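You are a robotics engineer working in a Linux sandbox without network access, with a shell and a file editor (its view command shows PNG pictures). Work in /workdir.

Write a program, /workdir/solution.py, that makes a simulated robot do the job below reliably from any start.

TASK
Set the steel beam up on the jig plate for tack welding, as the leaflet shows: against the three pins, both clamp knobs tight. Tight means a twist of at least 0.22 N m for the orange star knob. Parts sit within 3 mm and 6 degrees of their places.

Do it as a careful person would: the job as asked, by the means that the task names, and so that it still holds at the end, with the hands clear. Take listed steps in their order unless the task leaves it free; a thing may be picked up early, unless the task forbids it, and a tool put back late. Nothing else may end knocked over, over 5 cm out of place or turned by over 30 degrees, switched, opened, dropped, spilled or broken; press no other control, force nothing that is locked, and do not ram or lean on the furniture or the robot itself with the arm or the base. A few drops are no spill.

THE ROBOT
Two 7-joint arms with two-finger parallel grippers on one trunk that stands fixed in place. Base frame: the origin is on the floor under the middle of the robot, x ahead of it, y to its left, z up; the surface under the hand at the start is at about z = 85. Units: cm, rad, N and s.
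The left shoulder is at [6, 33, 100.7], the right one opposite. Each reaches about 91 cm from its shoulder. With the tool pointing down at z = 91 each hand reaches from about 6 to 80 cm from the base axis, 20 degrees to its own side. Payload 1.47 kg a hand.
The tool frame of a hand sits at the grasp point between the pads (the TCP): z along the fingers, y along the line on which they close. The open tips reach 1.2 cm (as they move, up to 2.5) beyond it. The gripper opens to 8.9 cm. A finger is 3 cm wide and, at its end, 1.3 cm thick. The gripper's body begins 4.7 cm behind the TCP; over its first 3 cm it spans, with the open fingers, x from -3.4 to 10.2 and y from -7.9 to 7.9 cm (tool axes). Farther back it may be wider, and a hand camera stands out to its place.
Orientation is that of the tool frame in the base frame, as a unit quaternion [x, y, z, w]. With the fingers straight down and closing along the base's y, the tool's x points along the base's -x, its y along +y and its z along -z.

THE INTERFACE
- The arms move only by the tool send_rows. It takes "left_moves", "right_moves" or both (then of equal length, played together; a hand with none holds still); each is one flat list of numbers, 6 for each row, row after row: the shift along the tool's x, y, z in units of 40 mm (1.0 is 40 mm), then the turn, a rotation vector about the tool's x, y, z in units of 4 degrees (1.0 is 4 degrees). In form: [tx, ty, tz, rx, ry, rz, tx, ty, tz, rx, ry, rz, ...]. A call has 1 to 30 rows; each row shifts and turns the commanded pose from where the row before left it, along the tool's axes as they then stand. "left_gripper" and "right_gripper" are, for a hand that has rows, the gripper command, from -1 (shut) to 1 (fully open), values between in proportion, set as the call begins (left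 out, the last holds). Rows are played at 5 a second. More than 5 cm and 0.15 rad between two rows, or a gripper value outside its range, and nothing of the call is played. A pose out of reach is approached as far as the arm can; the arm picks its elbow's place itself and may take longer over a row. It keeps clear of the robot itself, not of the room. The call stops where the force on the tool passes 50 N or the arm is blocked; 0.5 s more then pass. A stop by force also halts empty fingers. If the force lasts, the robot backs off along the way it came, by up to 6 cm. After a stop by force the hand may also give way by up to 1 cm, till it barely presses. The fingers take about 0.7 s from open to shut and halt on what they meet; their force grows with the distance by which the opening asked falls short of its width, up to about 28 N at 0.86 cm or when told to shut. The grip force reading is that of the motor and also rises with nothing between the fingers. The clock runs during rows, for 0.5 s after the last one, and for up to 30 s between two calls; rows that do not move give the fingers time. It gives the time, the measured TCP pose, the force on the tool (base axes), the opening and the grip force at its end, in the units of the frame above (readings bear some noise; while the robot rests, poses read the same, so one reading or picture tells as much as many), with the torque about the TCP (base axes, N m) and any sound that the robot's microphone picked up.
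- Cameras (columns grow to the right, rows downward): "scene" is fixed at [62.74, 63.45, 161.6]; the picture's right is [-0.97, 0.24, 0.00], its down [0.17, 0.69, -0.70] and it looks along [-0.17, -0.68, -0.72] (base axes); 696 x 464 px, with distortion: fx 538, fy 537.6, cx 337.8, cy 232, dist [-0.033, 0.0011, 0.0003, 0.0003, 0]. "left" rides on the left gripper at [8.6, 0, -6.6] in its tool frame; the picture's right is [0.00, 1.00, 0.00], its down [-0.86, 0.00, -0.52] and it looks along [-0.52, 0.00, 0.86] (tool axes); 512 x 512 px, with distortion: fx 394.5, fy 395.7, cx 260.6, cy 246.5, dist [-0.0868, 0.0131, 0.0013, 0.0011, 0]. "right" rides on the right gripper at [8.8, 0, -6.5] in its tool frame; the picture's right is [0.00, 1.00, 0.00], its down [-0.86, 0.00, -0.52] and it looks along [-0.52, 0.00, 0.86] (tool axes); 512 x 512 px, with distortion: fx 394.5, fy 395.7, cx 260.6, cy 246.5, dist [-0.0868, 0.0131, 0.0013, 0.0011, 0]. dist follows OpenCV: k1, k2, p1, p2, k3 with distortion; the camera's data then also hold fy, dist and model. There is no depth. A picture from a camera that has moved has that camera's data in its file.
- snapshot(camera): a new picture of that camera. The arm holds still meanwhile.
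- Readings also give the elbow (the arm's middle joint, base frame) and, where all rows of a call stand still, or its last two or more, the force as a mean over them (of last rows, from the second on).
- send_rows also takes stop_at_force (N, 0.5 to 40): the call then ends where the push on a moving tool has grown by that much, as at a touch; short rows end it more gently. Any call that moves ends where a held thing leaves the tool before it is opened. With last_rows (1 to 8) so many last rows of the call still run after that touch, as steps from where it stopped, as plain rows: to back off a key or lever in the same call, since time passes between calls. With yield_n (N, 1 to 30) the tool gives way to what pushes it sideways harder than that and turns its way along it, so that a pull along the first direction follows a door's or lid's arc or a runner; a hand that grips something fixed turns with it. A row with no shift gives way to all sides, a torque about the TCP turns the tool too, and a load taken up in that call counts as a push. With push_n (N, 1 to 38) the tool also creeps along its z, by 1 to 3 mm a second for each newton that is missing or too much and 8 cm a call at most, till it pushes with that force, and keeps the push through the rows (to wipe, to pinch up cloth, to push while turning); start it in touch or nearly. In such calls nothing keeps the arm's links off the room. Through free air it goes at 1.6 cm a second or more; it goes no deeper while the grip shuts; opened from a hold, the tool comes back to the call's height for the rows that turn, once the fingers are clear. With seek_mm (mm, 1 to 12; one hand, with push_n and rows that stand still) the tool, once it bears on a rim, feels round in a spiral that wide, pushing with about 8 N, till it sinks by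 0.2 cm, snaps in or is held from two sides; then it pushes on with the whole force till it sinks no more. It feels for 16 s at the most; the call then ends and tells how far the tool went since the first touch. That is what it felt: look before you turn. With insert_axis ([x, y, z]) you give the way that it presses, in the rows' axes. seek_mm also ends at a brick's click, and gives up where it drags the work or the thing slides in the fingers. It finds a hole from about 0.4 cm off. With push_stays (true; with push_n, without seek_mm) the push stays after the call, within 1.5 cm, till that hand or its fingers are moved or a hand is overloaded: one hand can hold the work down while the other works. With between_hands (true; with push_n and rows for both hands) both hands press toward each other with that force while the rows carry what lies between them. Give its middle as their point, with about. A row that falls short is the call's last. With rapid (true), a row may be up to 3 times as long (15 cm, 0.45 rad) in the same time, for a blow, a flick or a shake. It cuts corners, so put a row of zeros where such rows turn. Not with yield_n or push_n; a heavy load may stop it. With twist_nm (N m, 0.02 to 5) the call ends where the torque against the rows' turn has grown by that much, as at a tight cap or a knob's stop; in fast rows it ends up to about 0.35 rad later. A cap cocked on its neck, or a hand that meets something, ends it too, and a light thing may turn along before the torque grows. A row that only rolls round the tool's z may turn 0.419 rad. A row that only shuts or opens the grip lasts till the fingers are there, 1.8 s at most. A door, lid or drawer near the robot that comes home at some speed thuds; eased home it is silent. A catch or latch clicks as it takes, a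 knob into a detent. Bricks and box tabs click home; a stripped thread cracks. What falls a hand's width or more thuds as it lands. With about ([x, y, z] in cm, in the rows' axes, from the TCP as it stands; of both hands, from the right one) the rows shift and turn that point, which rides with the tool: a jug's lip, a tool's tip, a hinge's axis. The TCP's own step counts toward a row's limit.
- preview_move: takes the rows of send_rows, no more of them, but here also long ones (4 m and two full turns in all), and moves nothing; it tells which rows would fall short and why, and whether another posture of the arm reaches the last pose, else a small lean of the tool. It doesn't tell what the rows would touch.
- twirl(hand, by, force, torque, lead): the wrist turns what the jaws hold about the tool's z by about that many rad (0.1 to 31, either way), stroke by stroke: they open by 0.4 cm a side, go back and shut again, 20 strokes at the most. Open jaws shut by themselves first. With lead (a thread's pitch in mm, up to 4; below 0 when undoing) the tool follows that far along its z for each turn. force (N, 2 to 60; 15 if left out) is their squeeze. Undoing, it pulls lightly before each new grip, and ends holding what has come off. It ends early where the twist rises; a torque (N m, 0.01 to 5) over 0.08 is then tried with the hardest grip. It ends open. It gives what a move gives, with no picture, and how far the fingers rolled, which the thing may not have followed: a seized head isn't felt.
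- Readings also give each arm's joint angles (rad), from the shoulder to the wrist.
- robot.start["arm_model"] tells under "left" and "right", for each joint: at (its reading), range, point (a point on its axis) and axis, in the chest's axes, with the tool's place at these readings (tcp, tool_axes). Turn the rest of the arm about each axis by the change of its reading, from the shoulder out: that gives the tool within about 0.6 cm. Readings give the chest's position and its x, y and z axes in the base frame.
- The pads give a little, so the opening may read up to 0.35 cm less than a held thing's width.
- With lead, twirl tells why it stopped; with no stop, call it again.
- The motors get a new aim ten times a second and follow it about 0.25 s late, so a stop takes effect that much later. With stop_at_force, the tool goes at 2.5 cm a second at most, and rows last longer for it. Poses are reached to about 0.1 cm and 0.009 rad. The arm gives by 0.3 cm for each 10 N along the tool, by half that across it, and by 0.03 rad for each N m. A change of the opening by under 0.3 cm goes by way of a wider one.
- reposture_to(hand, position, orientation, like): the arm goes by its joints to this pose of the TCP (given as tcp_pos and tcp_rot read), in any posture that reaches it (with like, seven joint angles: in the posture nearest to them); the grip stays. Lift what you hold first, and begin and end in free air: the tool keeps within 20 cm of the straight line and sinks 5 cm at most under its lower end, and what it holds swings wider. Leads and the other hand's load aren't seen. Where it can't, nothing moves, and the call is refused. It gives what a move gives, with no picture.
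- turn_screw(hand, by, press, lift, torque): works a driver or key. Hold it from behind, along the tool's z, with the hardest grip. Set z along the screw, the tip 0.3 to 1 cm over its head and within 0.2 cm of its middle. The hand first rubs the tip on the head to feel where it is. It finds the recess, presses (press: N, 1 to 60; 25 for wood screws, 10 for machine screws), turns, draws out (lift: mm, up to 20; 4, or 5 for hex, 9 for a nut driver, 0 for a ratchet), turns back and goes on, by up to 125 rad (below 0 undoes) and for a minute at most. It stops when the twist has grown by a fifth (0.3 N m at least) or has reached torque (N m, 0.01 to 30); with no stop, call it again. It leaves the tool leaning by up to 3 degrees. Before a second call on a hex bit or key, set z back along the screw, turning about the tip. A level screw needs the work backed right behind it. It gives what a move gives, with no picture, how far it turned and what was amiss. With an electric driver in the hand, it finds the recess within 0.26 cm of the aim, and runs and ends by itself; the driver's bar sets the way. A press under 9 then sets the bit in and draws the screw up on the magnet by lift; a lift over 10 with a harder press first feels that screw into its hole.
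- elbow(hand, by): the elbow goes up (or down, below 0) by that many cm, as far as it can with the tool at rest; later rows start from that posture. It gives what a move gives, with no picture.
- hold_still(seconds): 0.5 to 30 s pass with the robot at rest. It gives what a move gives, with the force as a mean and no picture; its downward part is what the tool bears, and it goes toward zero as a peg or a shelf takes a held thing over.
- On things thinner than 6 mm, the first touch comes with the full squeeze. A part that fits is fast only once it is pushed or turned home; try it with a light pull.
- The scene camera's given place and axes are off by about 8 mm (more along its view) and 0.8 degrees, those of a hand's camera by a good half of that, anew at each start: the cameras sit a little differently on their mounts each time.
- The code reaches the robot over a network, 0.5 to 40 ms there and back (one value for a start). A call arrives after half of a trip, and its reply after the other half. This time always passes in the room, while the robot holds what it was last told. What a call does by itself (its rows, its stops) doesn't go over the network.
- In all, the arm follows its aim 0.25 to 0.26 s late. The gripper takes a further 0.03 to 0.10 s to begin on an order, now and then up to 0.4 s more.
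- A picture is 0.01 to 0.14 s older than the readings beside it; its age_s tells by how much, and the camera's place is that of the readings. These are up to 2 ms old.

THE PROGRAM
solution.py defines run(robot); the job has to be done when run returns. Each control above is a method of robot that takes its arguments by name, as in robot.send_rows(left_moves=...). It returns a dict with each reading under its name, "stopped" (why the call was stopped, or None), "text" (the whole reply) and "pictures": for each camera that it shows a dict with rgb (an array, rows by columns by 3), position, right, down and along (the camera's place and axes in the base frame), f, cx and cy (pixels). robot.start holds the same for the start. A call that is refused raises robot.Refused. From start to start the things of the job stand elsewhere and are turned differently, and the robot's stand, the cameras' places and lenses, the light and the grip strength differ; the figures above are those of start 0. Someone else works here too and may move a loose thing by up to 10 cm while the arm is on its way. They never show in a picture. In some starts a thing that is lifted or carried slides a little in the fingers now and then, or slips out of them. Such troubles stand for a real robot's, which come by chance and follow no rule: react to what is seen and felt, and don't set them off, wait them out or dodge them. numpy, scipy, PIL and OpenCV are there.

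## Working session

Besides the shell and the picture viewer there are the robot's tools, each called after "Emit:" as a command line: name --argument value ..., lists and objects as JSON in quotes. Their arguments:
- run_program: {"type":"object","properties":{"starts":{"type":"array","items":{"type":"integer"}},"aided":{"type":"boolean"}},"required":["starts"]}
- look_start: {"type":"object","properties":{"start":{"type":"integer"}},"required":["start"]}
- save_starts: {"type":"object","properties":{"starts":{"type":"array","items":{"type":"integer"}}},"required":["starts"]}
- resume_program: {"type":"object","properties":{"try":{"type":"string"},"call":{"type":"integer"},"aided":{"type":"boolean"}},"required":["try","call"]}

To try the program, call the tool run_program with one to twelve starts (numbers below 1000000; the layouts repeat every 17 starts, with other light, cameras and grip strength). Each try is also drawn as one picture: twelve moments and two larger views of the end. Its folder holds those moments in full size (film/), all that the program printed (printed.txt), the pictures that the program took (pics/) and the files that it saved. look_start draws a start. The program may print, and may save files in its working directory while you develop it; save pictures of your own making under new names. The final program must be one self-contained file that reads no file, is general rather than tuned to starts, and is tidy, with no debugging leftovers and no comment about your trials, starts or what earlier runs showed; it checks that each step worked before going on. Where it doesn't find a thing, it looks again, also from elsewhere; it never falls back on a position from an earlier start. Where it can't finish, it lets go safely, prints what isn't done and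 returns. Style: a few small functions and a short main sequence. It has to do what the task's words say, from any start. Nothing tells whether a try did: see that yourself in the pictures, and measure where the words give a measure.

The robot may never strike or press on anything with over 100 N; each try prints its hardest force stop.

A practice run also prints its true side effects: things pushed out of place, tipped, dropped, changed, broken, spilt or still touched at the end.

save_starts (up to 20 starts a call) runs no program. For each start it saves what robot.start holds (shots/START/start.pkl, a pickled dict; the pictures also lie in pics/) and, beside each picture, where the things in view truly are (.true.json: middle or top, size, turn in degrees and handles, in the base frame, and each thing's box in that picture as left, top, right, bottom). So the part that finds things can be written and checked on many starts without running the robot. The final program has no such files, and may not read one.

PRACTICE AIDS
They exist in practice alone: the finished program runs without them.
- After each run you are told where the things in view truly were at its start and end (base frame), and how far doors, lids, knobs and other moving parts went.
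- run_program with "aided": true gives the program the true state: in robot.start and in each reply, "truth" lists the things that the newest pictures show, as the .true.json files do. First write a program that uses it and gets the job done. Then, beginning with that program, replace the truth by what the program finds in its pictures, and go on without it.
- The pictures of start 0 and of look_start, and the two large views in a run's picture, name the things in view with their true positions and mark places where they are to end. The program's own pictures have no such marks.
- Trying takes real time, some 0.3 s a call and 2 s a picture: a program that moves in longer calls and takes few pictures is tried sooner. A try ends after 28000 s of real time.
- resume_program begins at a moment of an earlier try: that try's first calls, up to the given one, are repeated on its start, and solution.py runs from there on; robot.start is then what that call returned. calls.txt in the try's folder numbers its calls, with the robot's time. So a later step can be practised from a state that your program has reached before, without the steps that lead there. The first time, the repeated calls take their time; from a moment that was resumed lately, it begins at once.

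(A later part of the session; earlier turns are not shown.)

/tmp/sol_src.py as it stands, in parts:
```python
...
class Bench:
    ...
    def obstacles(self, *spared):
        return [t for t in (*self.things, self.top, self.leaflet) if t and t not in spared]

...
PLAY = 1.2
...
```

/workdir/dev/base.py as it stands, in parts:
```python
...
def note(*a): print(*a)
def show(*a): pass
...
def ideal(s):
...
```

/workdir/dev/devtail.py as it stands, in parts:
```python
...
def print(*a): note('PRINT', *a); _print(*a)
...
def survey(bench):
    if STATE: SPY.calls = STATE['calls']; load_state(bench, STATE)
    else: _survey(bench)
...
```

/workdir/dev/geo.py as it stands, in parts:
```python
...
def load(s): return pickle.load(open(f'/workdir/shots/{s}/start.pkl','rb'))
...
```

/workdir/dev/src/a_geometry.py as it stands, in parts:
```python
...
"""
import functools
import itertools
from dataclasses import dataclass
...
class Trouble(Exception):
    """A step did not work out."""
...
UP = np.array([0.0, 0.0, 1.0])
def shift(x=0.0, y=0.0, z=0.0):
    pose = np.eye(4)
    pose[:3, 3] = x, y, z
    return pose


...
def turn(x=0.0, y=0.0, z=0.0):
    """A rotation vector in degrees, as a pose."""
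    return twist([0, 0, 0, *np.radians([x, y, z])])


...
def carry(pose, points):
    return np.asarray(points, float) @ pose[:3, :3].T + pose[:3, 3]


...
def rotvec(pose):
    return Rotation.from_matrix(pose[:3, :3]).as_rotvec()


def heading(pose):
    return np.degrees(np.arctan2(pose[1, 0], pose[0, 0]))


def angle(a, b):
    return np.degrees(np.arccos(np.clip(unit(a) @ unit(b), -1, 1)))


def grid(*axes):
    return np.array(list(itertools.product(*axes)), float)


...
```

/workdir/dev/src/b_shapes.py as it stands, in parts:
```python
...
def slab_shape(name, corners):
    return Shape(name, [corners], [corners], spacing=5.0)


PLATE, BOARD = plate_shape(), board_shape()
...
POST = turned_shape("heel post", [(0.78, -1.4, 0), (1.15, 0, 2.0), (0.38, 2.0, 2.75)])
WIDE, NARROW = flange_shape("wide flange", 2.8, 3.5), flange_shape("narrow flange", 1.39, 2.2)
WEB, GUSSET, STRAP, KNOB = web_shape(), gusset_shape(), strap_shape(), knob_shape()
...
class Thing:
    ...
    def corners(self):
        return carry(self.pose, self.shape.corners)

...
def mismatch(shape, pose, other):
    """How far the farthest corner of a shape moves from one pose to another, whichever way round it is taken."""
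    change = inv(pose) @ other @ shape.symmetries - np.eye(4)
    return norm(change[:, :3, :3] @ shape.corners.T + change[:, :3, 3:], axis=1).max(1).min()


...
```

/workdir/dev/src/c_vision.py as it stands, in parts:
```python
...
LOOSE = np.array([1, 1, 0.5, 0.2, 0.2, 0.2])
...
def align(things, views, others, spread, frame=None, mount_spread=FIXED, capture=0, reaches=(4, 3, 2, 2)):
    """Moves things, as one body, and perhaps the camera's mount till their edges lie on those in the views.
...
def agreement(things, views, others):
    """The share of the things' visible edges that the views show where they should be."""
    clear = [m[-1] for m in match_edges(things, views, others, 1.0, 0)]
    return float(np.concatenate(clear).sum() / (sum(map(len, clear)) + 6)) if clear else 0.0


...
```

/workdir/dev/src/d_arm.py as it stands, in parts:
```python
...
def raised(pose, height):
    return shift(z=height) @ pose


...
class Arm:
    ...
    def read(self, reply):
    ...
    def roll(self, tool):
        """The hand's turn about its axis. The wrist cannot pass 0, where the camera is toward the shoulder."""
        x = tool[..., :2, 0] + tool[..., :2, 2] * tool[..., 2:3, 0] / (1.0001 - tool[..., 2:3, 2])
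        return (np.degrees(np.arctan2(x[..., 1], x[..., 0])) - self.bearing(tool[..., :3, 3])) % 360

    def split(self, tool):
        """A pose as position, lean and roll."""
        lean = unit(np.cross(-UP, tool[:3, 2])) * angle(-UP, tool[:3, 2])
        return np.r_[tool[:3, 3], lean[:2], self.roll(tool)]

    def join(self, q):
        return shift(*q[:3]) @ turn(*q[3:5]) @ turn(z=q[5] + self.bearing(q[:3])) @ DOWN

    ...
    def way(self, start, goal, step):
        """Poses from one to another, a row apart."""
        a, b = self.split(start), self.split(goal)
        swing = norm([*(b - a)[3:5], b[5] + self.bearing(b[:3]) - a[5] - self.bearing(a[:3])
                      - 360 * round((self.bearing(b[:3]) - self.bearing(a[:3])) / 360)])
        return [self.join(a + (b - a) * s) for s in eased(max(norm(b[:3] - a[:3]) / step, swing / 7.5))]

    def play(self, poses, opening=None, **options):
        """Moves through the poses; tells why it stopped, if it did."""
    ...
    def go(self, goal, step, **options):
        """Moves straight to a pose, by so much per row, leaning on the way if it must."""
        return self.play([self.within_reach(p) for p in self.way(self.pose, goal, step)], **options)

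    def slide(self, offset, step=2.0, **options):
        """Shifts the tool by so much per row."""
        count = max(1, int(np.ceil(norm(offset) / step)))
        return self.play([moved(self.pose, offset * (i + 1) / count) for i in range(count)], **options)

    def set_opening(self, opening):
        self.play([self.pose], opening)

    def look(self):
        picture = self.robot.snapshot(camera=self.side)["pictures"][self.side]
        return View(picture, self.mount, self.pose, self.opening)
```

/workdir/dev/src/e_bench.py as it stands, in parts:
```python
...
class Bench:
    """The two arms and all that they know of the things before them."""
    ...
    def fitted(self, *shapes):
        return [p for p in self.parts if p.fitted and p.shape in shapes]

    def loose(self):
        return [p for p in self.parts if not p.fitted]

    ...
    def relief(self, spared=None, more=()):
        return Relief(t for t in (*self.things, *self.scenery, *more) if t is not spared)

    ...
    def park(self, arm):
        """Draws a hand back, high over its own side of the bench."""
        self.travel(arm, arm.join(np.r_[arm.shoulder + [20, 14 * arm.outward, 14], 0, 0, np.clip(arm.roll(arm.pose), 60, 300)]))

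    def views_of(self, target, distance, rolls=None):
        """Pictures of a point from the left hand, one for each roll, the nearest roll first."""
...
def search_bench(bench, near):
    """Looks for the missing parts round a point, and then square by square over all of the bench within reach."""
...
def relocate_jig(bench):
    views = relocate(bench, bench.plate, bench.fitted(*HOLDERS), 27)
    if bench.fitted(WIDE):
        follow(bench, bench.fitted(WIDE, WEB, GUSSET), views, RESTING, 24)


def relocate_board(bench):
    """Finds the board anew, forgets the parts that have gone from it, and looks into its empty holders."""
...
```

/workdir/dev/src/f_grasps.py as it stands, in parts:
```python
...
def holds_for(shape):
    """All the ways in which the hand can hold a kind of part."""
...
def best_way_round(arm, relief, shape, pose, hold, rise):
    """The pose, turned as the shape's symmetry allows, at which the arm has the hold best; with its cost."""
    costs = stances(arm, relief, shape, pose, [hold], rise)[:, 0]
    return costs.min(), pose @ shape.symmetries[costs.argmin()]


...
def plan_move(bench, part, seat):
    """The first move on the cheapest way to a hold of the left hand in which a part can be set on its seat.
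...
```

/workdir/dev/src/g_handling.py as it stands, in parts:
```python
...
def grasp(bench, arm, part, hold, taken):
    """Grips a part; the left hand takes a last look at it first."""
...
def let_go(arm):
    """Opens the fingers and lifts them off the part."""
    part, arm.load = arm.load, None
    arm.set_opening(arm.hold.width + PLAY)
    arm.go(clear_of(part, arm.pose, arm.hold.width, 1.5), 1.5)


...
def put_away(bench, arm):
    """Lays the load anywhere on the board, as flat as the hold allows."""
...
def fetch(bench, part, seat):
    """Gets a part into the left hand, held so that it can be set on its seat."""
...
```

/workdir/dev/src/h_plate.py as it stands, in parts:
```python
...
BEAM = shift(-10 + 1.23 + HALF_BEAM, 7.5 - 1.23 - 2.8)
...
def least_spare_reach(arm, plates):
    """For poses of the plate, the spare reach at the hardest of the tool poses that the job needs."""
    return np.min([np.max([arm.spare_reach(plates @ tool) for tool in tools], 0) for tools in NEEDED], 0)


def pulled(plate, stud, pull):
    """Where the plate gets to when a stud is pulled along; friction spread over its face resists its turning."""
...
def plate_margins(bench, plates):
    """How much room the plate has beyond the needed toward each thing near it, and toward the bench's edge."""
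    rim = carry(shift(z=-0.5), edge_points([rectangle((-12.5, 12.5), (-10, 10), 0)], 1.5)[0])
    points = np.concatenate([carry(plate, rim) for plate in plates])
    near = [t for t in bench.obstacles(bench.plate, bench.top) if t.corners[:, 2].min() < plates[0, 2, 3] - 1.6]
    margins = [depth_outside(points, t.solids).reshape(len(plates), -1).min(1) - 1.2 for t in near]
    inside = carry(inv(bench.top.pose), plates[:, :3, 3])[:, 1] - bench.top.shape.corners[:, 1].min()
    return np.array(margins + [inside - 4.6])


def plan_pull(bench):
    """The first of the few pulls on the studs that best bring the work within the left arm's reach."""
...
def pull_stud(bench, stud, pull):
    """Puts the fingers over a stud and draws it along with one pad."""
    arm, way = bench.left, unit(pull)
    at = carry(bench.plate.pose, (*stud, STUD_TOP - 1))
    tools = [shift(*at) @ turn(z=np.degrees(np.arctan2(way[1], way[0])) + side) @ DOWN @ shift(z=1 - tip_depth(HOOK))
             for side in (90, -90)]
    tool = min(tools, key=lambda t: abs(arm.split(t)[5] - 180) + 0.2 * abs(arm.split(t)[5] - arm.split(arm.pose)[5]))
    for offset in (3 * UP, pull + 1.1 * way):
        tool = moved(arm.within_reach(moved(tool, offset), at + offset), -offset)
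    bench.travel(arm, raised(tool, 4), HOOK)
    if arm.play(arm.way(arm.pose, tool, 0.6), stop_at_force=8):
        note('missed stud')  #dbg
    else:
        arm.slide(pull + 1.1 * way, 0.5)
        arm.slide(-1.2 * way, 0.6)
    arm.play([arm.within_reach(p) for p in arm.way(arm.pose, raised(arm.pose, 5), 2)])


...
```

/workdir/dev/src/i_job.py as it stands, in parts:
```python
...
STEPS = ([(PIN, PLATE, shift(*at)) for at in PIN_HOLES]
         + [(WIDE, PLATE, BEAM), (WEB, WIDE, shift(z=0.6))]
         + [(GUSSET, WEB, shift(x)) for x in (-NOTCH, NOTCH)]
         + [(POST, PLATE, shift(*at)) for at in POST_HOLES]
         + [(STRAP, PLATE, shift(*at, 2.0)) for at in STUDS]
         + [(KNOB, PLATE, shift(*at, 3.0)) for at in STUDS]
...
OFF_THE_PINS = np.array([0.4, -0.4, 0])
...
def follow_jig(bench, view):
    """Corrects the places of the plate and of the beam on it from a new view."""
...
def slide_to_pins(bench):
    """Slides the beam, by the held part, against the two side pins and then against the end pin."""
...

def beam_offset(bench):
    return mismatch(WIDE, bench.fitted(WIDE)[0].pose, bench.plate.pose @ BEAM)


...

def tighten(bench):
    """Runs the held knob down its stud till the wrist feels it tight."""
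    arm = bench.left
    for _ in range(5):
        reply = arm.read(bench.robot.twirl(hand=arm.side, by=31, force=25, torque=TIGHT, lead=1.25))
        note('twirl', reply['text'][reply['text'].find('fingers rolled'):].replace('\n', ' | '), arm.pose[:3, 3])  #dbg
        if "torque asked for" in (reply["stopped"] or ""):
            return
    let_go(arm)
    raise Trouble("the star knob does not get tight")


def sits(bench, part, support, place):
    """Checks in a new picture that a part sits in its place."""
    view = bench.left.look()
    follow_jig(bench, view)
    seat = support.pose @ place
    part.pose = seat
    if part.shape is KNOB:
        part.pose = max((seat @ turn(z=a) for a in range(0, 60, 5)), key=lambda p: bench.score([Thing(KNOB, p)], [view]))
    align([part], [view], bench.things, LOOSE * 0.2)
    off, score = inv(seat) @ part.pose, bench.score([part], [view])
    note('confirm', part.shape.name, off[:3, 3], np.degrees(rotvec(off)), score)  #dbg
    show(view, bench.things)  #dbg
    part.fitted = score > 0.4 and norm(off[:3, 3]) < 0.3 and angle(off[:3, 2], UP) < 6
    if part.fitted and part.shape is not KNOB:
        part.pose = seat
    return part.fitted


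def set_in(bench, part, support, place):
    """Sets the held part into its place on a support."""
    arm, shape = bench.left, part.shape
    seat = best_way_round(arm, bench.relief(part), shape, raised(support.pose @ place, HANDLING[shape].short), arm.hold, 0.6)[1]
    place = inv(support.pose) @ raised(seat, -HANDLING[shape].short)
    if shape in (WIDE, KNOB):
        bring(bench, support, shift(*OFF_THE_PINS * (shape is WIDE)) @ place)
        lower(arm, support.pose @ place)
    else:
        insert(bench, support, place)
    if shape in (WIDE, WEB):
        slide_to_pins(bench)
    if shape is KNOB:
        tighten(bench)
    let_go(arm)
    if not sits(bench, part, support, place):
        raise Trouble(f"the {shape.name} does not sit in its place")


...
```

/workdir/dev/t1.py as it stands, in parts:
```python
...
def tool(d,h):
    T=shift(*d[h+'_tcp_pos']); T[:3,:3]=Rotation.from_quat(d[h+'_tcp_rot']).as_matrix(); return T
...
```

```bash
cd /workdir/dev; cat devtail.py base.py build.py lg sheet.py t10.py t11.py t12.py x5.py
```

```text
# ================= development wrapper =================
import pickle, time, traceback, base64, zlib
np.set_printoptions(precision=2, suppress=True, linewidth=200)
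LOG = []
class Spy:
    def __init__(s, robot):
        s._r = robot; s.start = robot.start; s.Refused = robot.Refused; s.calls = 0; s.t = 0
    def __getattr__(s, name):
        f = getattr(s._r, name)
        def g(**k):
            r = f(**k); s.calls += 1; s.t = r.get('time_s', s.t); s.last = r
            side = 'right' if ('right_moves' in k or k.get('hand') == 'right' or k.get('camera') == 'right') else 'left'
            extra = [l for l in r['text'].split('\n') if not l.split(':')[0].startswith(('left_', 'right_', 'time_s', 'chest', 'left joints allow', 'right joints allow'))]
            if name == 'snapshot': LOG.append('      #%d snapshot %s age %s' % (s.calls, k['camera'], r['pictures'][k['camera']].get('age_s')))
            elif name != 'preview_move':
                LOG.append('      #%d t%.1f %s n%d %s p%s F%s T%s w%.2f J%s e%.0f %s' % (s.calls, s.t, name, len(k.get(side + '_moves', [])) // 6, {a: b for a, b in k.items() if 'moves' not in a and a != 'camera'}, r[side + '_tcp_pos'], r[side + '_force'], r[side + '_wrist_torque'], r[side + '_gripper_width'], np.round(r[side + '_joint angles'], 1).tolist(), r[side + '_elbow'][2], '' if name == 'snapshot' else ' | '.join(extra).replace('the force on the tool changed by as much as was asked; the commanded pose now lies on the row\'s line, as far along as the tool got', 'touch')))
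            return r
        return g
SPY = None
def _fmt(x):
    if isinstance(x, (float, np.floating)): return '%.2f' % x
    if isinstance(x, (list, tuple)): return '(' + ' '.join(map(_fmt, x)) + ')'
    return str(x)
def note(*a): LOG.append(' '.join(map(_fmt, a)))
def show(view, things):
    im = cv2.resize(np.clip(view.colour[..., ::-1], 0, 255).astype(np.uint8), None, fx=2, fy=2, interpolation=cv2.INTER_CUBIC)
    for t in things:
        for p in view.trace(t, things)[1]: cv2.circle(im, tuple(np.rint(((p + .5) * 2 - .5) * 16).astype(int)), 14, (0, 0, 255), -1, cv2.LINE_AA, 4)
    cv2.imwrite('o%03d.jpg' % SPY.calls, im)
    pickle.dump(dict(tool=view.tool, mount=view.mount, things=[(t.shape.name, t.pose, t.fitted) for t in things]), open('o%03d.pkl' % SPY.calls, 'wb'))
SHAPES = {s.name: s for s in (PLATE, BOARD, *HOLDERS)}
def save_state(bench, step):
    pack = lambda t: t and (t.shape.name, t.pose, t.fitted, t.shape.corners)
    d = dict(step=step, calls=SPY.calls, mounts=[bench.left.mount, bench.right.mount], parts=[pack(t) for t in bench.parts], **{k: pack(getattr(bench, k)) for k in ('plate', 'board', 'top', 'leaflet')})
    pickle.dump(d, open('state%02d.pkl' % step, 'wb'))
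def load_state(bench, d):
    un = lambda t: t and Thing(SHAPES.get(t[0]) or slab_shape(t[0], t[3]), t[1], t[2])
    bench.left.mount[:], bench.right.mount[:] = d['mounts']; bench.parts = [un(t) for t in d['parts']]
    for k in ('plate', 'board', 'top', 'leaflet'): setattr(bench, k, un(d[k]))
_run, _fit, _survey, _print = run, fit, survey, print
def print(*a): note('PRINT', *a); _print(*a)
def fit(bench, *step):
    i = [k for k, s in enumerate(STEPS) if s[2] is step[2]][0]
    if STATE and i < STATE['step']: return
    note('=== step', i, step[0].name, 'call', SPY.calls, 't', SPY.t, 'cpu', time.process_time()); save_state(bench, i)
    if i >= STOP: raise SystemExit
    return _fit(bench, *step)
def survey(bench):
    if STATE: SPY.calls = STATE['calls']; load_state(bench, STATE)
    else: _survey(bench)
def run(robot):
    global SPY
    SPY = Spy(robot); t0 = time.time()
    if STATE: SPY.start = dict(STATE_START, **robot.start)
    try: _run(SPY)
    except SystemExit: pass
    except Exception: note(traceback.format_exc()); _print(traceback.format_exc()[-400:])
    note('end t', SPY.t, 'calls', SPY.calls, 'real', time.time() - t0, 'cpu', time.process_time()); _print(LOG[-1])
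    open('log.txt', 'w').write('\n'.join(LOG) + '\n')
import pickle,json,time,sys,glob,os
_here=os.path.dirname(os.path.abspath(__file__))
_src='\n'.join(open(f).read() for f in sorted(glob.glob(_here+'/src/*.py')))
open('/tmp/sol_src.py','w').write(_src)
exec(compile(_src,'/tmp/sol_src.py','exec'))
def note(*a): print(*a)
def show(*a): pass
np.set_printoptions(precision=2,suppress=True,linewidth=200)
def truth(s): return json.load(open(f'{_here}/../shots/{s}/pics/000_scene.true.json'))['things']
def draw(view,things,scale=2,others=None):
    im=cv2.resize(np.clip(view.colour[...,::-1],0,255).astype(np.uint8),None,fx=scale,fy=scale,interpolation=cv2.INTER_CUBIC)
    for t in things:
        _,px,_=view.trace(t,things if others is None else others)
        for p in px: cv2.circle(im,tuple(np.rint(((p+.5)*scale-.5)*16).astype(int)),14,(0,0,255),-1,cv2.LINE_AA,4)
    return im
def rundir(n): return sorted(glob.glob(f'{_here}/../runs/{n.rstrip("/")}*'))[0]
def picture(run,call,cam='left'):
    snaps=[int(l.split()[0]) for l in open(rundir(run)+'/calls.txt') if 'snapshot' in l]
    files=sorted(x[:-5] for x in glob.glob(rundir(run)+'/pics/*.json') if '/000_' not in x and 'true' not in x)
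    f=files[snaps.index(call)-len(snaps)] if call else f'{rundir(run)}/pics/000_{cam}'; d=json.load(open(f+'.json')); d['rgb']=cv2.imread(f+'.png')[...,::-1].copy(); return d
def start_of(run): return pickle.load(open(f'{_here}/../shots/{int(rundir(run).split("start")[-1])%17}/start.pkl','rb'))
def rview(run,call,mount,opening=8.9,cam='left'):
    d=start_of(run); T=shift(*d[cam+'_tcp_pos']); T[:3,:3]=Rotation.from_quat(d[cam+'_tcp_rot']).as_matrix()
    rel=inv(View(d['pictures'][cam]).stated)@T; p=picture(run,call,cam)
    return View(p,mount,View(p).stated@rel,opening)
def fake(run):
    class R: start=start_of(run)
    return Bench(R)
def ideal(s):
    d=pickle.load(open(f'{_here}/../shots/{s}/start.pkl','rb'))
    class R: start=d
    b=Bench(R); t=truth(s); g=lambda n:[x for x in t if n in x['name']]
    b.plate=Thing(PLATE,shift(*g('jig plate')[0]['centre'][:2],86.9)@turn(z=g('jig plate')[0]['yaw']))
    B=shift(*g('board')[0]['centre'][:2],87)@turn(z=-135); b.board=Thing(BOARD,B)
    b.top = Thing(slab_shape("bench", grid((-70, 70), (-20, 60), (-6, -2))), B)
    b.leaflet = Thing(slab_shape("leaflet", np.vstack([rectangle((-50, 50), (17.4 + 0.4 * z, 37), z - 2) for z in (0, 28)])), B)
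    b.parts=[Thing(sh,B@h) for sh,hs in HOLDERS.items() for h in hs if sh not in (POST,KNOB)]
    b.parts+=[Thing(POST,shift(*x['centre'][:2],x['foot_top_z'][0]+1.4)) for x in g('post')]+[Thing(KNOB,shift(*x['centre'][:2],87)@turn(z=x['yaw'])) for x in g('knob')]
    return b
"""build.py final | build.py dev [stop=N] [resume=runs/NNN_startS:step]"""
import sys,glob,os,pickle,base64,re
os.chdir(os.path.dirname(os.path.abspath(__file__)))
src='\n\n\n'.join(open(f).read().strip('\n') for f in sorted(glob.glob('src/*.py')))+'\n'
opt=dict(a.split('=') for a in sys.argv[2:])
if sys.argv[1]=='final':
    src=''.join(l for l in src.splitlines(True) if not l.rstrip().endswith('#dbg'))
else:
    src+=open('devtail.py').read()+'STOP = %s\nSTATE = None\n'%opt.get('stop',99)
    if 'resume' in opt:
        run,step=opt['resume'].split(':'); run=glob.glob('../runs/'+run+'*')[0]; raw=open(f'{run}/state{int(step):02d}.pkl','rb').read()
        st=pickle.load(open('../shots/0/start.pkl','rb')); st={k:st[k] for k in ('chest position','arm_model')}
        src+='STATE = pickle.loads(base64.b64decode(%r))\nSTATE_START = %r\n'%(base64.b64encode(raw),st); print(run,'call',pickle.loads(raw)['calls'])
    if 'extra' in opt: src+=open(opt['extra']).read()
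compile(src,'solution.py','exec'); open('../solution.py','w').write(src); print(len(src.splitlines()),'lines')
#!/bin/bash
# lg run from to : log with calls ; lg run : notes only
f=$(ls /workdir/runs/$1*/log.txt)
if [ -z "$2" ]; then grep -v '^      #\|^travel' $f | cut -c1-200; else sed -n "/$2/,/${3:-^end t}/p" $f | grep -v ' snapshot ' | sed 's/ J\[[^]]*\]//; s/send_rows //; s/^ *//; s/\(\.[0-9][0-9]\)[0-9][0-9]*/\1/g; s/left_gripper/g/' | cut -c1-${4:-220}; fi
import sys,cv2,glob,numpy as np
run=glob.glob('/workdir/runs/'+sys.argv[1]+'*')[0]; box=[int(x) for x in sys.argv[2].split(',')]; ims=[]
for c in sys.argv[3:]:
    im=cv2.imread(f'{run}/o{int(c):03d}.jpg')[box[1]:box[3],box[0]:box[2]]; im=(255*(im/255.)**.7).astype(np.uint8); cv2.putText(im,c,(5,20),0,.7,(0,255,0),2); ims.append(im)
n=max(1,min(len(ims),2000//ims[0].shape[1]))
while len(ims)%n: ims.append(ims[0]*0)
cv2.imwrite('/workdir/pics/a.png',np.vstack([np.hstack(ims[i:i+n]) for i in range(0,len(ims),n)]))
from base import *
import base; base.note=lambda *a:0
for s in map(int,sys.argv[1:]):
    b=ideal(s); t0=time.time(); out=[]
    for k in range(10):
        sp=least_spare_reach(b.left,b.plate.pose)
        if sp>.75: break
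        p=plan_pull(b)
        if p is None: break
        b.plate.pose=pulled(b.plate.pose,*p); out.append('%d:%.1f'%(p[0][0],norm(p[1])))
    L=inv(b.board.pose)@b.plate.pose
    print(s,out,'spare %.1f'%sp,L[:2,3],'%.0f'%heading(L),'%.0fs'%(time.time()-t0),end=' | '); t0=time.time()
    for shape,sup,place in STEPS:
        arm=b.left; support=b.plate if sup is PLATE else b.fitted(sup)[0]; seat=support.pose@place
        part=min([p for p in b.parts if p.shape is shape and not p.fitted],key=lambda p:norm(p.centre-arm.shoulder))
        plan=plan_grasp(b,arm,part,seat)
        if not plan:
            lying=part.pose;ok=None
            for n,spot in enumerate(free_spots(b,part)[:30]):
                pl=plan_grasp(b,b.right,part,spot); part.pose=spot; ok=pl and plan_grasp(b,arm,part,seat); part.pose=lying
                if ok: break
            print(shape.name,'relay' if ok else 'FAIL',n,(inv(b.board.pose)@spot)[:2,3],end=' ')
        else: print('%.0f'%angle(-UP,(plan[1]@plan[0])[:3,2]),end=' ')
        part.pose,part.fitted=seat,True
    print('%.0fs'%(time.time()-t0))
from base import *
SH={s.name:s for s in (PLATE,BOARD,*HOLDERS)}
def cases(run):
    for i,c in enumerate(pickle.load(open(rundir(run)+'/cases.pkl','rb'))):
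        b=fake(run); un=lambda t: Thing(SH.get(t[0]) or slab_shape(t[0],t[3]),t[1],t[2])
        b.parts=[un(t) for t in c['parts']]
        for k in ('plate','board','top','leaflet'): setattr(b,k,un(c[k]))
        b.left.mount[:]=c['mounts'][0]
        views=[View(picture(run,n),b.left.mount,tool,op) for n,tool,op in c['calls']]
        yield i,b,SH[c['shape']],c,views
if __name__=='__main__':
    rows=[]
    for run in ('014_start1/','014_start3','014_start12','014_start16'):
        row=[]
        for i,b,sh,c,views in cases(run):
            v=views[1]; p=v.project(np.r_[c['held'][:2,3],87]).astype(int).clip(128,384)
            im=np.clip(v.colour[p[1]-128:p[1]+128,p[0]-128:p[0]+128,::-1],0,255).astype(np.uint8).copy(); cv2.putText(im,'%d %s'%(i,sh.name),(3,14),0,.5,(0,255,0),1); row.append(cv2.resize(im,(220,220)))
        row+=[row[0]*0]*(9-len(row)); rows.append(np.hstack(row))
    cv2.imwrite('/workdir/pics/a.png',np.vstack(rows)); print(c['truth'][:2] if c['truth'] else c['truth2'][:2])
from t11 import *
def loose_search(b,sh,views,centre,cell=.4,K=20):
    t0=time.time()
    f=EdgeField(views,centre,14+sh.radius,np.arange(85,94.5,cell),cell,b.things); t1=time.time()
    c=f.search(sh,all_tilts(sh)); t2=time.time()
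    out=[];tried=[]
    for n,(s,p) in enumerate(c):
        th=Thing(sh,p)
        if any(norm(th.corners-o,axis=1).max()<1.0 for o in tried): continue
        tried.append(th.corners)
        align([th],views,b.things,np.array([.5,.5,.5,.2,.2,.2]),reaches=(6,4,3,2,2))
        out.append((b.score(th,views),th,s,len(tried)))
        if len(tried)>=K: break
    return sorted(out,key=lambda o:-o[0]),(t1-t0,t2-t1,time.time()-t2,len(c))
if __name__=='__main__':
  rows=[]
  for run in sys.argv[1:]:
    row=[]
    for i,b,sh,c,views in cases(run):
        out,t=loose_search(b,sh,views,np.r_[c['held'][:2,3],87])
        tr=[x for x in (c['truth2'] or []) + (c['truth'] or []) if sh.name in x['name'] and all(norm(p.centre-x['centre'])>1 for p in b.parts if p.shape is sh)]
        s,th,cs,rank=out[0]; d=min([norm(th.centre-x['centre']) for x in tr]+[99])
        alt=max([o[0] for o in out if norm(o[1].centre-th.centre)>2]+[0])
        print(run,i,sh.name,'score %.2f alt %.2f coarse %.2f rank %d err %.2f tilt %.0f'%(s,alt,cs,rank,d,angle(th.pose[:3,2],UP)),[x['tilt'] for x in tr][:2],'t %.0f %.0f %.0f n%d'%t,flush=True)
        v=views[1]; p=v.project(th.centre).astype(int).clip(90,422)*2
        im=draw(v,[th],2,b.things)[p[1]-180:p[1]+180,p[0]-180:p[0]+180]; im=cv2.resize(im,(220,220),interpolation=cv2.INTER_AREA); cv2.putText(im,'%d %.2f'%(i,s),(3,14),0,.5,(0,255,0),1); row.append(im)
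    row+=[row[0]*0]*(9-len(row)); cv2.imwrite('/workdir/pics/r_%s.png'%run.strip('/'),np.hstack(row))

def run(robot):
    global SPY
    SPY = Spy(robot); t0 = time.time(); bench = Bench(SPY); arm = bench.left
    try:
        try: _survey(bench)
        except Trouble as e: note(str(e))
        rng = np.random.default_rng(int(1000 * abs(robot.start['left_tcp_pos'][0] + bench.plate.pose[0, 3])))
        cases = []
        for shape, at in ((PIN, (-5, 7.5, 0)), (WIDE, (0, 3.5, 0)), (WEB, (0, 3.5, .6)), (GUSSET, (7.35, 3.5, 4)), (POST, (5, -7.5, 0)), (STRAP, (5, -2.5, 2)), (KNOB, (5, -2.5, 3)), (NARROW, (0, 3.5, 5)), (PIN, (5, 7.5, 0))):
            try:
                loose = [p for p in bench.parts if p.shape is shape]
                if not loose: continue
                part = min(loose, key=lambda p: norm(p.centre - arm.shoulder))
                plan = plan_grasp(bench, arm, part, raised(part.pose, 6))
                if not plan: continue
                take(bench, arm, part, plan[0], plan[1])
                goal = carry(bench.plate.pose, at); f = rng.uniform(.15, .95)
                p = part.pose[:3, 3] * (1 - f) + goal * f
                pose = shift(p[0], p[1], max(92.3 - shape.foot, goal[2] + 2)) @ turn(*rng.uniform(-9, 9, 2)) @ turn(z=heading(part.pose) + rng.uniform(-50, 50))
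                tool = pose @ inv(arm.hold)
                if not 20 < arm.split(tool)[5] < 340: tool = shift(*tool[:3, 3]) @ shift(*-arm.pose[:3, 3]) @ arm.pose
                bench.travel(arm, arm.within_reach(tool))
                centre, held = part.centre, part.pose; arm.load = None; bench.parts.remove(part)
                arm.set_opening(8.9)
                target = np.r_[centre[:2], 87]
                calls = []
                for roll in (60, 140, 220, 300)[::1 if arm.split(arm.pose)[5] < 180 else -1]:
                    v = bench.view_of(target, 30, roll); calls.append((SPY.calls, v.tool, arm.opening))
                truth = SPY.last.get('truth')
                SPY.snapshot(camera='scene')
                pack = lambda t: t and (t.shape.name, t.pose, t.fitted, t.shape.corners)
                cases.append(dict(shape=shape.name, held=held, calls=calls, scene=SPY.calls, truth=truth, truth2=SPY.last.get('truth'), mounts=[arm.mount, bench.right.mount], parts=[pack(t) for t in bench.parts], **{k: pack(getattr(bench, k)) for k in ('plate', 'board', 'top', 'leaflet')}))
                note('dropped', shape.name, centre, [c[0] for c in calls])
            except Exception as e:
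                note('trouble', traceback.format_exc()[-300:]); arm.load = None
                if part in bench.parts: bench.parts.remove(part)
                arm.set_opening(max(arm.opening + 1, 2)); arm.slide(6 * UP)
            pickle.dump(cases, open('cases.pkl', 'wb'))
    except Exception: note(traceback.format_exc())
    note('end t', SPY.t, 'calls', SPY.calls, 'real', time.time() - t0, 'cpu', time.process_time()); _print(LOG[-1])
    open('log.txt', 'w').write('\n'.join(LOG) + '\n')
```

View /workdir/start0/pics/000_scene.png

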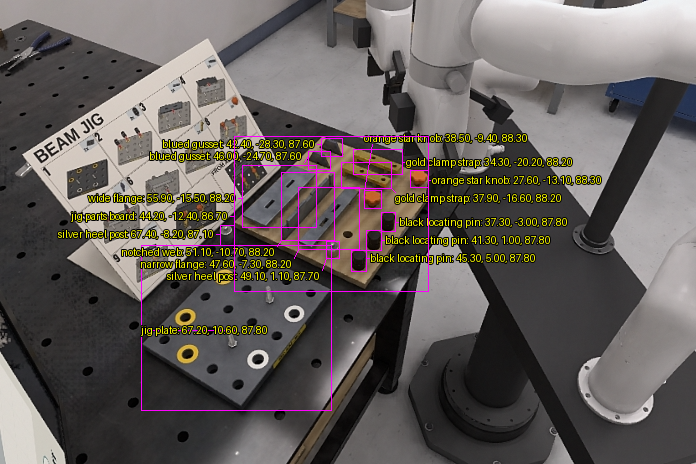

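```bash
cd /workdir/dev; python - <<'EOF'
import re
p='src/h_plate.py'; s=open(p).read()
s=s.replace('''    near = [t for t in bench.obstacles(bench.plate, bench.top) if t.corners[:, 2].min() < plates[0, 2, 3] - 1.6]
''','''    top, leaflet = bench.scenery
    near = [t for t in (bench.board, leaflet, *bench.loose()) if t.corners[:, 2].min() < plates[0, 2, 3] - 1.6]
''').replace('''carry(inv(bench.top.pose), plates[:, :3, 3])[:, 1] - bench.top.shape.corners[:, 1].min()''','''carry(inv(top.pose), plates[:, :3, 3])[:, 1] - top.shape.corners[:, 1].min()''')
s=s.replace("abs(arm.split(t)[5] - 180) + 0.2 * abs(arm.split(t)[5] - arm.split(arm.pose)[5])","abs(arm.roll(t) - 180) + 0.2 * abs(arm.roll(t) - arm.roll(arm.pose))")
a=s.index("    if arm.play(arm.way(arm.pose, tool, 0.6), stop_at_force=8):"); 
s=s[:a]+'''    if not arm.go(tool, 0.6, stop_at_force=8):
        arm.slide(pull + 1.1 * way, 0.5)
        arm.slide(-1.2 * way, 0.6)
    arm.go(raised(arm.pose, 5), 2)


def draw_plate_near(bench):
    """Draws the plate toward the left arm till the arm can work on it with the tool upright."""
    for _ in range(12):
        note('spare', least_spare_reach(bench.left, bench.plate.pose))  #dbg
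        pull = least_spare_reach(bench.left, bench.plate.pose) < 0.75 and plan_pull(bench)
        if not pull:
            return
        note('pull', pull, 'expect', pulled(bench.plate.pose, *pull)[:3, 3], heading(pulled(bench.plate.pose, *pull)))  #dbg
        pull_stud(bench, *pull)
        relocate_jig(bench)
'''
open(p,'w').write(s)

p='src/i_job.py'; s=open(p).read()
a=s.index("def beam_offset"); b=s.index("def tighten")
s=s[:a]+'''def beam_is_home(bench):
    return mismatch(WIDE, bench.fitted(WIDE)[0].pose, bench.plate.pose @ BEAM) < 0.2


def push_beam_home(bench):
    """Takes the beam by its web, turns it square and slides it back against the pins."""
    arm, web, hold = bench.left, bench.fitted(WEB)[0], holds_for(WEB)[0]
    riders = [(part, inv(web.pose) @ part.pose) for part in bench.fitted(WIDE, GUSSET)]
    grasp(bench, arm, web, hold, best_way_round(arm, bench.relief(web), WEB, web.pose, hold, 0)[1])
    square = min(bench.plate.pose @ shift(*OFF_THE_PINS) @ BEAM @ WEB.symmetries, key=lambda p: norm(p - web.pose))
    arm.go(raised(square, web.pose[2, 3] - square[2, 3]) @ arm.hold.tool, 0.3, stop_at_force=20)
    slide_to_pins(bench)
    let_go(arm)
    for part, offset in riders:
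        part.pose = web.pose @ offset


def keep_beam_home(bench):
    """Sees to it that the beam still lies against the three pins, as long as it is not clamped."""
    for _ in range(3):
        if not bench.fitted(WEB) or bench.fitted(KNOB) or beam_is_home(bench):
            return
        relocate_jig(bench)
        note('beam off', (inv(bench.plate.pose @ BEAM) @ bench.fitted(WIDE)[0].pose)[:3, 3], heading(inv(bench.plate.pose) @ bench.fitted(WIDE)[0].pose))  #dbg
        if not beam_is_home(bench):
            push_beam_home(bench)
            relocate_jig(bench)
    raise Trouble("the beam does not lie against the pins")


'''+s[b:]
a=s.index("def sits"); b=s.index("def set_in")
s=s[:a]+'''def sits(bench, part, seat, views):
    """Tells whether some views show a part on its seat, and notes it as fitted if so."""
    guesses = [seat @ turn(z=a) for a in range(0, 60, 5)] if part.shape is KNOB else [seat]
    seen = max((Thing(part.shape, guess) for guess in guesses), key=lambda guess: bench.score([guess], views))
    others = [t for t in bench.things if t is not part]
    align([seen], views, others, LOOSE * 0.2)
    off, score = inv(seat) @ seen.pose, agreement([seen], views, others)
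    note('confirm', part.shape.name, off[:3, 3], np.degrees(rotvec(off)), score)  #dbg
    show(views[0], others + [seen])  #dbg
    part.fitted = score > 0.42 and norm(off[:3, 3]) < 0.3 and angle(off[:3, 2], UP) < 6
    if part.fitted:
        part.pose = seat @ turn(z=heading(off) * (part.shape in (KNOB, STRAP)))
    return part.fitted


def confirm(bench, part, support, place):
    """Checks that a part sits in its place: from where the hand is, and from two sides if that leaves doubt."""
    view = bench.left.look()
    follow_jig(bench, view)
    if not sits(bench, part, support.pose @ place, [view]):
        views = bench.views_of(part.centre, 17 + part.shape.radius, (110, 250))
        if not sits(bench, part, support.pose @ place, views):
            raise Trouble(f"the {part.shape.name} does not sit in its place")


'''+s[b:]
a=s.index("    if not sits(bench, part, support, place):")
s=s[:a]+'''    confirm(bench, part, support, place)


def free_hands(bench):
    """Lays down what the hands hold, and opens them."""
    for arm in bench.arms:
        with contextlib.suppress(Trouble):
            if arm.load and not arm.load.fitted and arm.opening > 0.25:
                put_away(bench, arm)
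        arm.load = None
        arm.set_opening(min(arm.opening + PLAY, 8.9))


def recover(bench, part):
    """Frees the hands, and finds the jig, the board and the part that gave trouble anew."""
    free_hands(bench)
    if part in bench.loose():
        bench.parts.remove(part)
    bench.park(bench.right)
    relocate_jig(bench)
    relocate_board(bench)
    search_bench(bench, part.centre)


def fit(bench, shape, support_shape, place):
    """Does one step of the leaflet, trying again after trouble."""
    support = bench.plate if support_shape is PLATE else bench.fitted(support_shape)[0]
    for bench.failures in range(7):
        part = min((p for p in bench.loose() if p.shape is shape), key=lambda p: norm(p.centre - bench.plate.centre))
        try:
            keep_beam_home(bench)
            fetch(bench, part, support.pose @ place)
            return set_in(bench, part, support, place)
        except Trouble as trouble:
            print(f"Trying again: {trouble}.")
            recover(bench, part)
    raise Trouble(f"the {shape.name} could not be set in")


def prepare(bench):
    """Finds everything and brings the plate within reach, starting afresh after trouble."""
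    for _ in range(3):
        try:
            survey(bench)
            return draw_plate_near(bench)
        except Trouble as trouble:
            print(f"Looking again: {trouble}.")
    raise Trouble("the things for the job were not all found")


def run(robot):
    bench, to_do = Bench(robot), list(STEPS)
    try:
        prepare(bench)
        while to_do:
            fit(bench, *to_do[0])
            to_do.pop(0)
        print("The beam is set up against the pins and both knobs are tight.")
    except (Trouble, robot.Refused) as trouble:
        print(f"Stopped: {trouble}. Not set in:", ", ".join(shape.name for shape, _, _ in to_do))
    with contextlib.suppress(Trouble, robot.Refused):
        free_hands(bench)
        bench.park(bench.left)
'''
open(p,'w').write(s)
p='src/a_geometry.py'; s=open(p).read().replace("import functools\n","import contextlib\nimport functools\n"); open(p,'w').write(s)

p='devtail.py'; s=open(p).read()
s=s.replace("**{k: pack(getattr(bench, k)) for k in ('plate', 'board', 'top', 'leaflet')})","scenery=[pack(t) for t in bench.scenery], **{k: pack(getattr(bench, k)) for k in ('plate', 'board')})")
s=s.replace("    for k in ('plate', 'board', 'top', 'leaflet'): setattr(bench, k, un(d[k]))","    for k in ('plate', 'board'): setattr(bench, k, un(d[k]))\n    bench.scenery = [un(t) for t in d['scenery']]")
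open(p,'w').write(s)
p='base.py'; s=open(p).read()
s=s.replace("b.top = Thing(slab_shape(\"bench\"","top = Thing(slab_shape(\"bench\"").replace("b.leaflet = Thing","leaflet = Thing").replace("    b.parts=[Thing(sh,B@h)","    b.scenery=[top,leaflet]\n    b.parts=[Thing(sh,B@h)")
open(p,'w').write(s)
p='t11.py'; s=open(p).read()
s=s.replace("for k in ('plate','board','top','leaflet'): setattr(b,k,un(c[k]))","for k in ('plate','board'): setattr(b,k,un(c[k]))\n        b.scenery=[un(c['top']),un(c['leaflet'])]")
open(p,'w').write(s)
EOF
cat > t10.py <<'EOF'
from base import *
import base; base.note=lambda *a:0
def carry_out(b,part,seat,out):
    for n in range(5):
        arm,hold,taken,then=plan_move(b,part,seat); tool=taken@hold.tool
        out.append('%s%.0f'%(arm.side[0] if then is not None else '',angle(-UP,tool[:3,2])))
        if then is None: return
        if isinstance(then,Handover): out.append('HO'); return
        part.pose=then; out.append('>(%.0f,%.0f)'%tuple((inv(b.board.pose)@then)[:2,3]))
    out.append('LOOP')
if __name__=='__main__':
  for s in map(int,sys.argv[1:]):
    b=ideal(s); t0=time.time(); out=[]
    for k in range(12):
        sp=least_spare_reach(b.left,b.plate.pose)
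        if sp>.75: break
        p=plan_pull(b)
        if p is None: break
        b.plate.pose=pulled(b.plate.pose,*p); out.append('%d:%.1f'%(p[0][0],norm(p[1])))
    L=inv(b.board.pose)@b.plate.pose
    print(s,' '.join(out),'spare %.1f'%sp,L[:2,3],'%.0f'%heading(L),'%.0fs'%(time.time()-t0),end=' | '); t0=time.time(); out=[]
    for shape,sup,place in STEPS:
        support=b.plate if sup is PLATE else b.fitted(sup)[0]; seat=support.pose@place
        part=min([p for p in b.loose() if p.shape is shape],key=lambda p:norm(p.centre-b.plate.centre))
        o=[]
        try: carry_out(b,part,seat,o)
        except Trouble as e: o.append('FAIL')
        out.append(shape.name.split()[-1][:2]+':'+''.join(o))
        part.pose,part.fitted=seat,True
    print(' '.join(out),'%.0fs'%(time.time()-t0),flush=True)
EOF
export OMP_NUM_THREADS=1; (python t10.py 0 1 2 3 4 5 6 7 > /tmp/a.txt 2>&1 &  python t10.py 8 9 10 11 12 13 14 16 > /tmp/b.txt 2>&1; wait); cat /tmp/a.txt /tmp/b.txt
```

```text
0  spare 1.3 [-32.53   0.  ] -0 0s | pi:14 pi:7 pi:7 fl:0 we:0 gu:7 gu:7 po:20 po:0 st:0 st:0 kn:0 kn:0 fl:0 22s
1  spare 1.8 [-33.87  -3.61] -119 0s | pi:0 pi:0 pi:0 fl:0 we:0 gu:7 gu:7 po:7 po:0 st:0 st:0 kn:0 kn:0 fl:0 17s
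2 -5:5.0 5:5.0 spare 1.6 [-30.25  -7.79] 2 1s | pi:14 pi:0 pi:14 fl:r0HO we:0 gu:14 gu:7 po:0 po:0 st:0 st:0 kn:0 kn:0 fl:0 21s
3 -5:5.0 spare 1.4 [-33.46  -1.86] 33 0s | pi:7 pi:7 pi:0 fl:0 we:0 gu:7 gu:7 po:0 po:0 st:0 st:0 kn:0 kn:0 fl:0 16s
4 -5:5.0 5:5.0 5:1.5 spare 1.2 [-30.96  -9.21] -2 4s | pi:14 pi:7 pi:7 fl:r0>(-7,-13)0 we:9 gu:26 gu:26 po:0 po:0 st:0 st:7 kn:0 kn:0 fl:0 27s
5 5:3.0 -5:5.0 -5:1.5 5:1.5 5:1.5 5:1.5 5:1.5 5:1.5 5:1.5 5:1.5 5:1.5 5:1.5 spare -1.0 [-28.57 -14.93] -95 52s | pi:0 pi:0 pi:7 fl:r0>(-7,-13)0 we:9 gu:26 gu:20 po:14 po:0 st:l0>(-3,-9)6 st:0 kn:FAIL kn:0 fl:0 53s
6 5:5.0 -5:1.5 spare 1.2 [-32.98  -7.67] -157 2s | pi:0 pi:0 pi:0 fl:r0>(-8,-12)0 we:0 gu:14 gu:14 po:7 po:14 st:r7>(-8,5)8 st:0 kn:0 kn:0 fl:0 27s
7 5:5.0 spare 1.7 [-31.71  -7.01] -176 0s | pi:0 pi:0 pi:0 fl:0 we:0 gu:7 gu:7 po:0 po:7 st:0 st:0 kn:0 kn:0 fl:0 11s
8 5:5.0 -5:3.0 5:3.0 spare 1.2 [-30.99  -8.99] -9 9s | pi:14 pi:0 pi:14 fl:r0>(-7,-13)0 we:0 gu:14 gu:14 po:0 po:0 st:0 st:0 kn:0 kn:0 fl:0 29s
9 5:3.0 -5:3.0 spare 1.4 [-32.97  -5.69] -148 1s | pi:0 pi:0 pi:0 fl:r0>(-8,-12)0 we:0 gu:7 gu:7 po:7 po:14 st:r7>(-6,7)1 st:r7>(-9,6)1 kn:0 kn:0 fl:0 54s
10 5:5.0 spare 1.1 [-31.51  -4.22] -10 1s | pi:14 pi:0 pi:14 fl:r0>(-7,-13)0 we:0 gu:20 gu:7 po:0 po:0 st:0 st:0 kn:0 kn:0 fl:0 25s
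11  spare 5.7 [-32.53  -5.09] 89 0s | pi:0 pi:0 pi:0 fl:0 we:0 gu:7 gu:7 po:14 po:0 st:0 st:0 kn:0 kn:0 fl:0 19s
12  spare 5.6 [-33.38  -6.51] -2 0s | pi:7 pi:0 pi:0 fl:0 we:0 gu:7 gu:7 po:14 po:0 st:0 st:0 kn:0 kn:0 fl:0 18s
13  spare 4.0 [-32.1   -5.52] -93 0s | pi:0 pi:0 pi:0 fl:0 we:0 gu:7 gu:7 po:7 po:0 st:0 st:0 kn:0 kn:0 fl:0 15s
14 5:5.0 spare 2.3 [-31.44  -4.15] -10 0s | pi:14 pi:0 pi:14 fl:0 we:0 gu:20 gu:7 po:0 po:14 st:0 st:0 kn:0 kn:0 fl:0 14s
16  spare 0.9 [-32.53   0.  ] -0 0s | pi:14 pi:0 pi:14 fl:0 we:0 gu:14 gu:7 po:0 po:0 st:0 st:0 kn:0 kn:0 fl:0 15s
```

```bash
cd /workdir/dev; cat > t15.py <<'EOF'
from base import *
for s in map(int,sys.argv[1:]):
    b=ideal(s); B=b.board.pose; L=inv(B)@b.plate.pose
    print(s,'shoulder',carry(inv(B),b.left.shoulder),'right',carry(inv(B),b.right.shoulder),'plate',L[:2,3],heading(L),[carry(inv(B),p.centre)[:2] for p in b.parts if p.shape is POST])
    for h in range(-180,180,15):
        P=np.array([B@shift(x,y,-.1)@turn(z=h) for x,y in grid(np.arange(-40,-24,.5),np.arange(-16,0,.5))])
        ok=(plate_margins(b,P)>=0).all(0); sp=np.where(ok,least_spare_reach(b.left,P),-9); i=sp.argmax()
        print(h,'%.1f'%sp[i],(inv(B)@P[i])[:2,3],end=' | ')
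    print()
EOF
OMP_NUM_THREADS=1 python t15.py 5
```

```text
5 shoulder [  9.97 -69.08  13.7 ] right [ 56.64 -22.42  13.7 ] plate [-29.7   -6.93] -92.00000000000001 [array([-12.94,  -6.01]), array([-7.35, -5.94])]
-180 -2.3 [-30. -15.] | -165 -1.8 [-30.5 -15. ] | -150 -1.8 [-32. -15.] | -135 -2.3 [-33. -15.] | -120 -2.7 [-32. -15.] | -105 -2.3 [-30. -15.] | -90 -1.4 [-27.5 -15. ] | -75 -1.6 [-28. -15.] | -60 -4.0 [-29. -15.] | -45 -5.0 [-32. -15.] | -30 -3.2 [-33. -15.] | -15 -1.1 [-32. -15.] | 0 -0.4 [-30. -15.] | 15 -1.1 [-30.5 -15. ] | 30 -2.1 [-32. -15.] | 45 -2.7 [-33. -15.] | 60 -1.9 [-32. -15.] | 75 -0.2 [-30. -15.] | 90 1.2 [-27.5 -15. ] | 105 -0.4 [-28. -15.] | 120 -3.3 [-29. -15.] | 135 -5.2 [-32. -15.] | 150 -4.5 [-33. -15.] | 165 -3.9 [-32. -15.] | 
```

```bash
cd /workdir/dev; grep -n "twirl" ../runs/011*/log.txt | cut -c1-520
```

```text
../runs/011_start15/log.txt:377:      #203 t389.8 twirl n0 {'hand': 'left', 'by': 31, 'force': 25, 'torque': 0.35, 'lead': 1.25} p[72.46, 26.52, 93.34] F[0.7, 0.8, 0.2] T[-0.02, -0.01, -0.01] w4.90 J[-0.1, 0.8, 0.3, 1.0, -0.2, 1.4, -2.5] e118 fingers rolled: 18.151 | strokes: 7
../runs/011_start15/log.txt:378:twirl time_s: 389.8
../runs/011_start15/log.txt:389:      #204 t452.5 twirl n0 {'hand': 'left', 'by': 31, 'force': 25, 'torque': 0.35, 'lead': 1.25} p[72.56, 26.59, 93.1] F[-0.5, -0.4, -0.3] T[-0.01, -0.01, 0.0] w4.92 J[-0.1, 0.8, 0.4, 1.0, -0.3, 1.4, -2.8] e117 fingers rolled: 16.057 | strokes: 6
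../runs/011_start15/log.txt:390:twirl time_s: 452.5
../runs/011_start15/log.txt:401:      #205 t487.5 twirl n0 {'hand': 'left', 'by': 31, 'force': 25, 'torque': 0.35, 'lead': 1.25} p[72.48, 26.51, 93.12] F[0.5, -0.4, 0.9] T[-0.03, 0.03, 0.0] w4.92 J[0.1, 0.8, -0.0, 1.0, 0.0, 1.3, 0.1] e118 fingers rolled: 3.194 | strokes: 4 | stopped: the twist at the wrist rose to the torque asked for
../runs/011_start15/log.txt:402:twirl time_s: 487.5
../runs/011_start15/log.txt:437:      #220 t574.9 twirl n0 {'hand': 'left', 'by': 31, 'force': 25, 'torque': 0.35, 'lead': 1.25} p[65.41, 19.42, 93.6] F[1.0, 0.6, -0.1] T[0.0, -0.01, 0.0] w4.93 J[-0.2, 0.6, 0.6, 1.4, -0.3, 1.2, -2.8] e123 fingers rolled: 18.675 | strokes: 7
../runs/011_start15/log.txt:438:twirl time_s: 574.9
../runs/011_start15/log.txt:449:      #221 t638.7 twirl n0 {'hand': 'left', 'by': 31, 'force': 25, 'torque': 0.35, 'lead': 1.25} p[65.45, 19.43, 93.43] F[-0.7, 0.5, -0.1] T[0.02, 0.03, -0.02] w4.93 J[-0.2, 0.6, 0.6, 1.4, -0.3, 1.2, -2.8] e123 fingers rolled: 15.708 | strokes: 6
../runs/011_start15/log.txt:450:twirl time_s: 638.7
../runs/011_start15/log.txt:461:      #222 t662.8 twirl n0 {'hand': 'left', 'by': 31, 'force': 25, 'torque': 0.35, 'lead': 1.25} p[65.43, 19.46, 93.41] F[0.5, 0.4, -1.2] T[0.0, -0.03, -0.02] w5.03 J[0.2, 0.5, 0.0, 1.5, -0.0, 1.2, 0.2] e124 fingers rolled: 0.82 | strokes: 2 | stopped: the twist at the wrist rose to the torque asked for
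../runs/011_start15/log.txt:462:twirl time_s: 662.8
```

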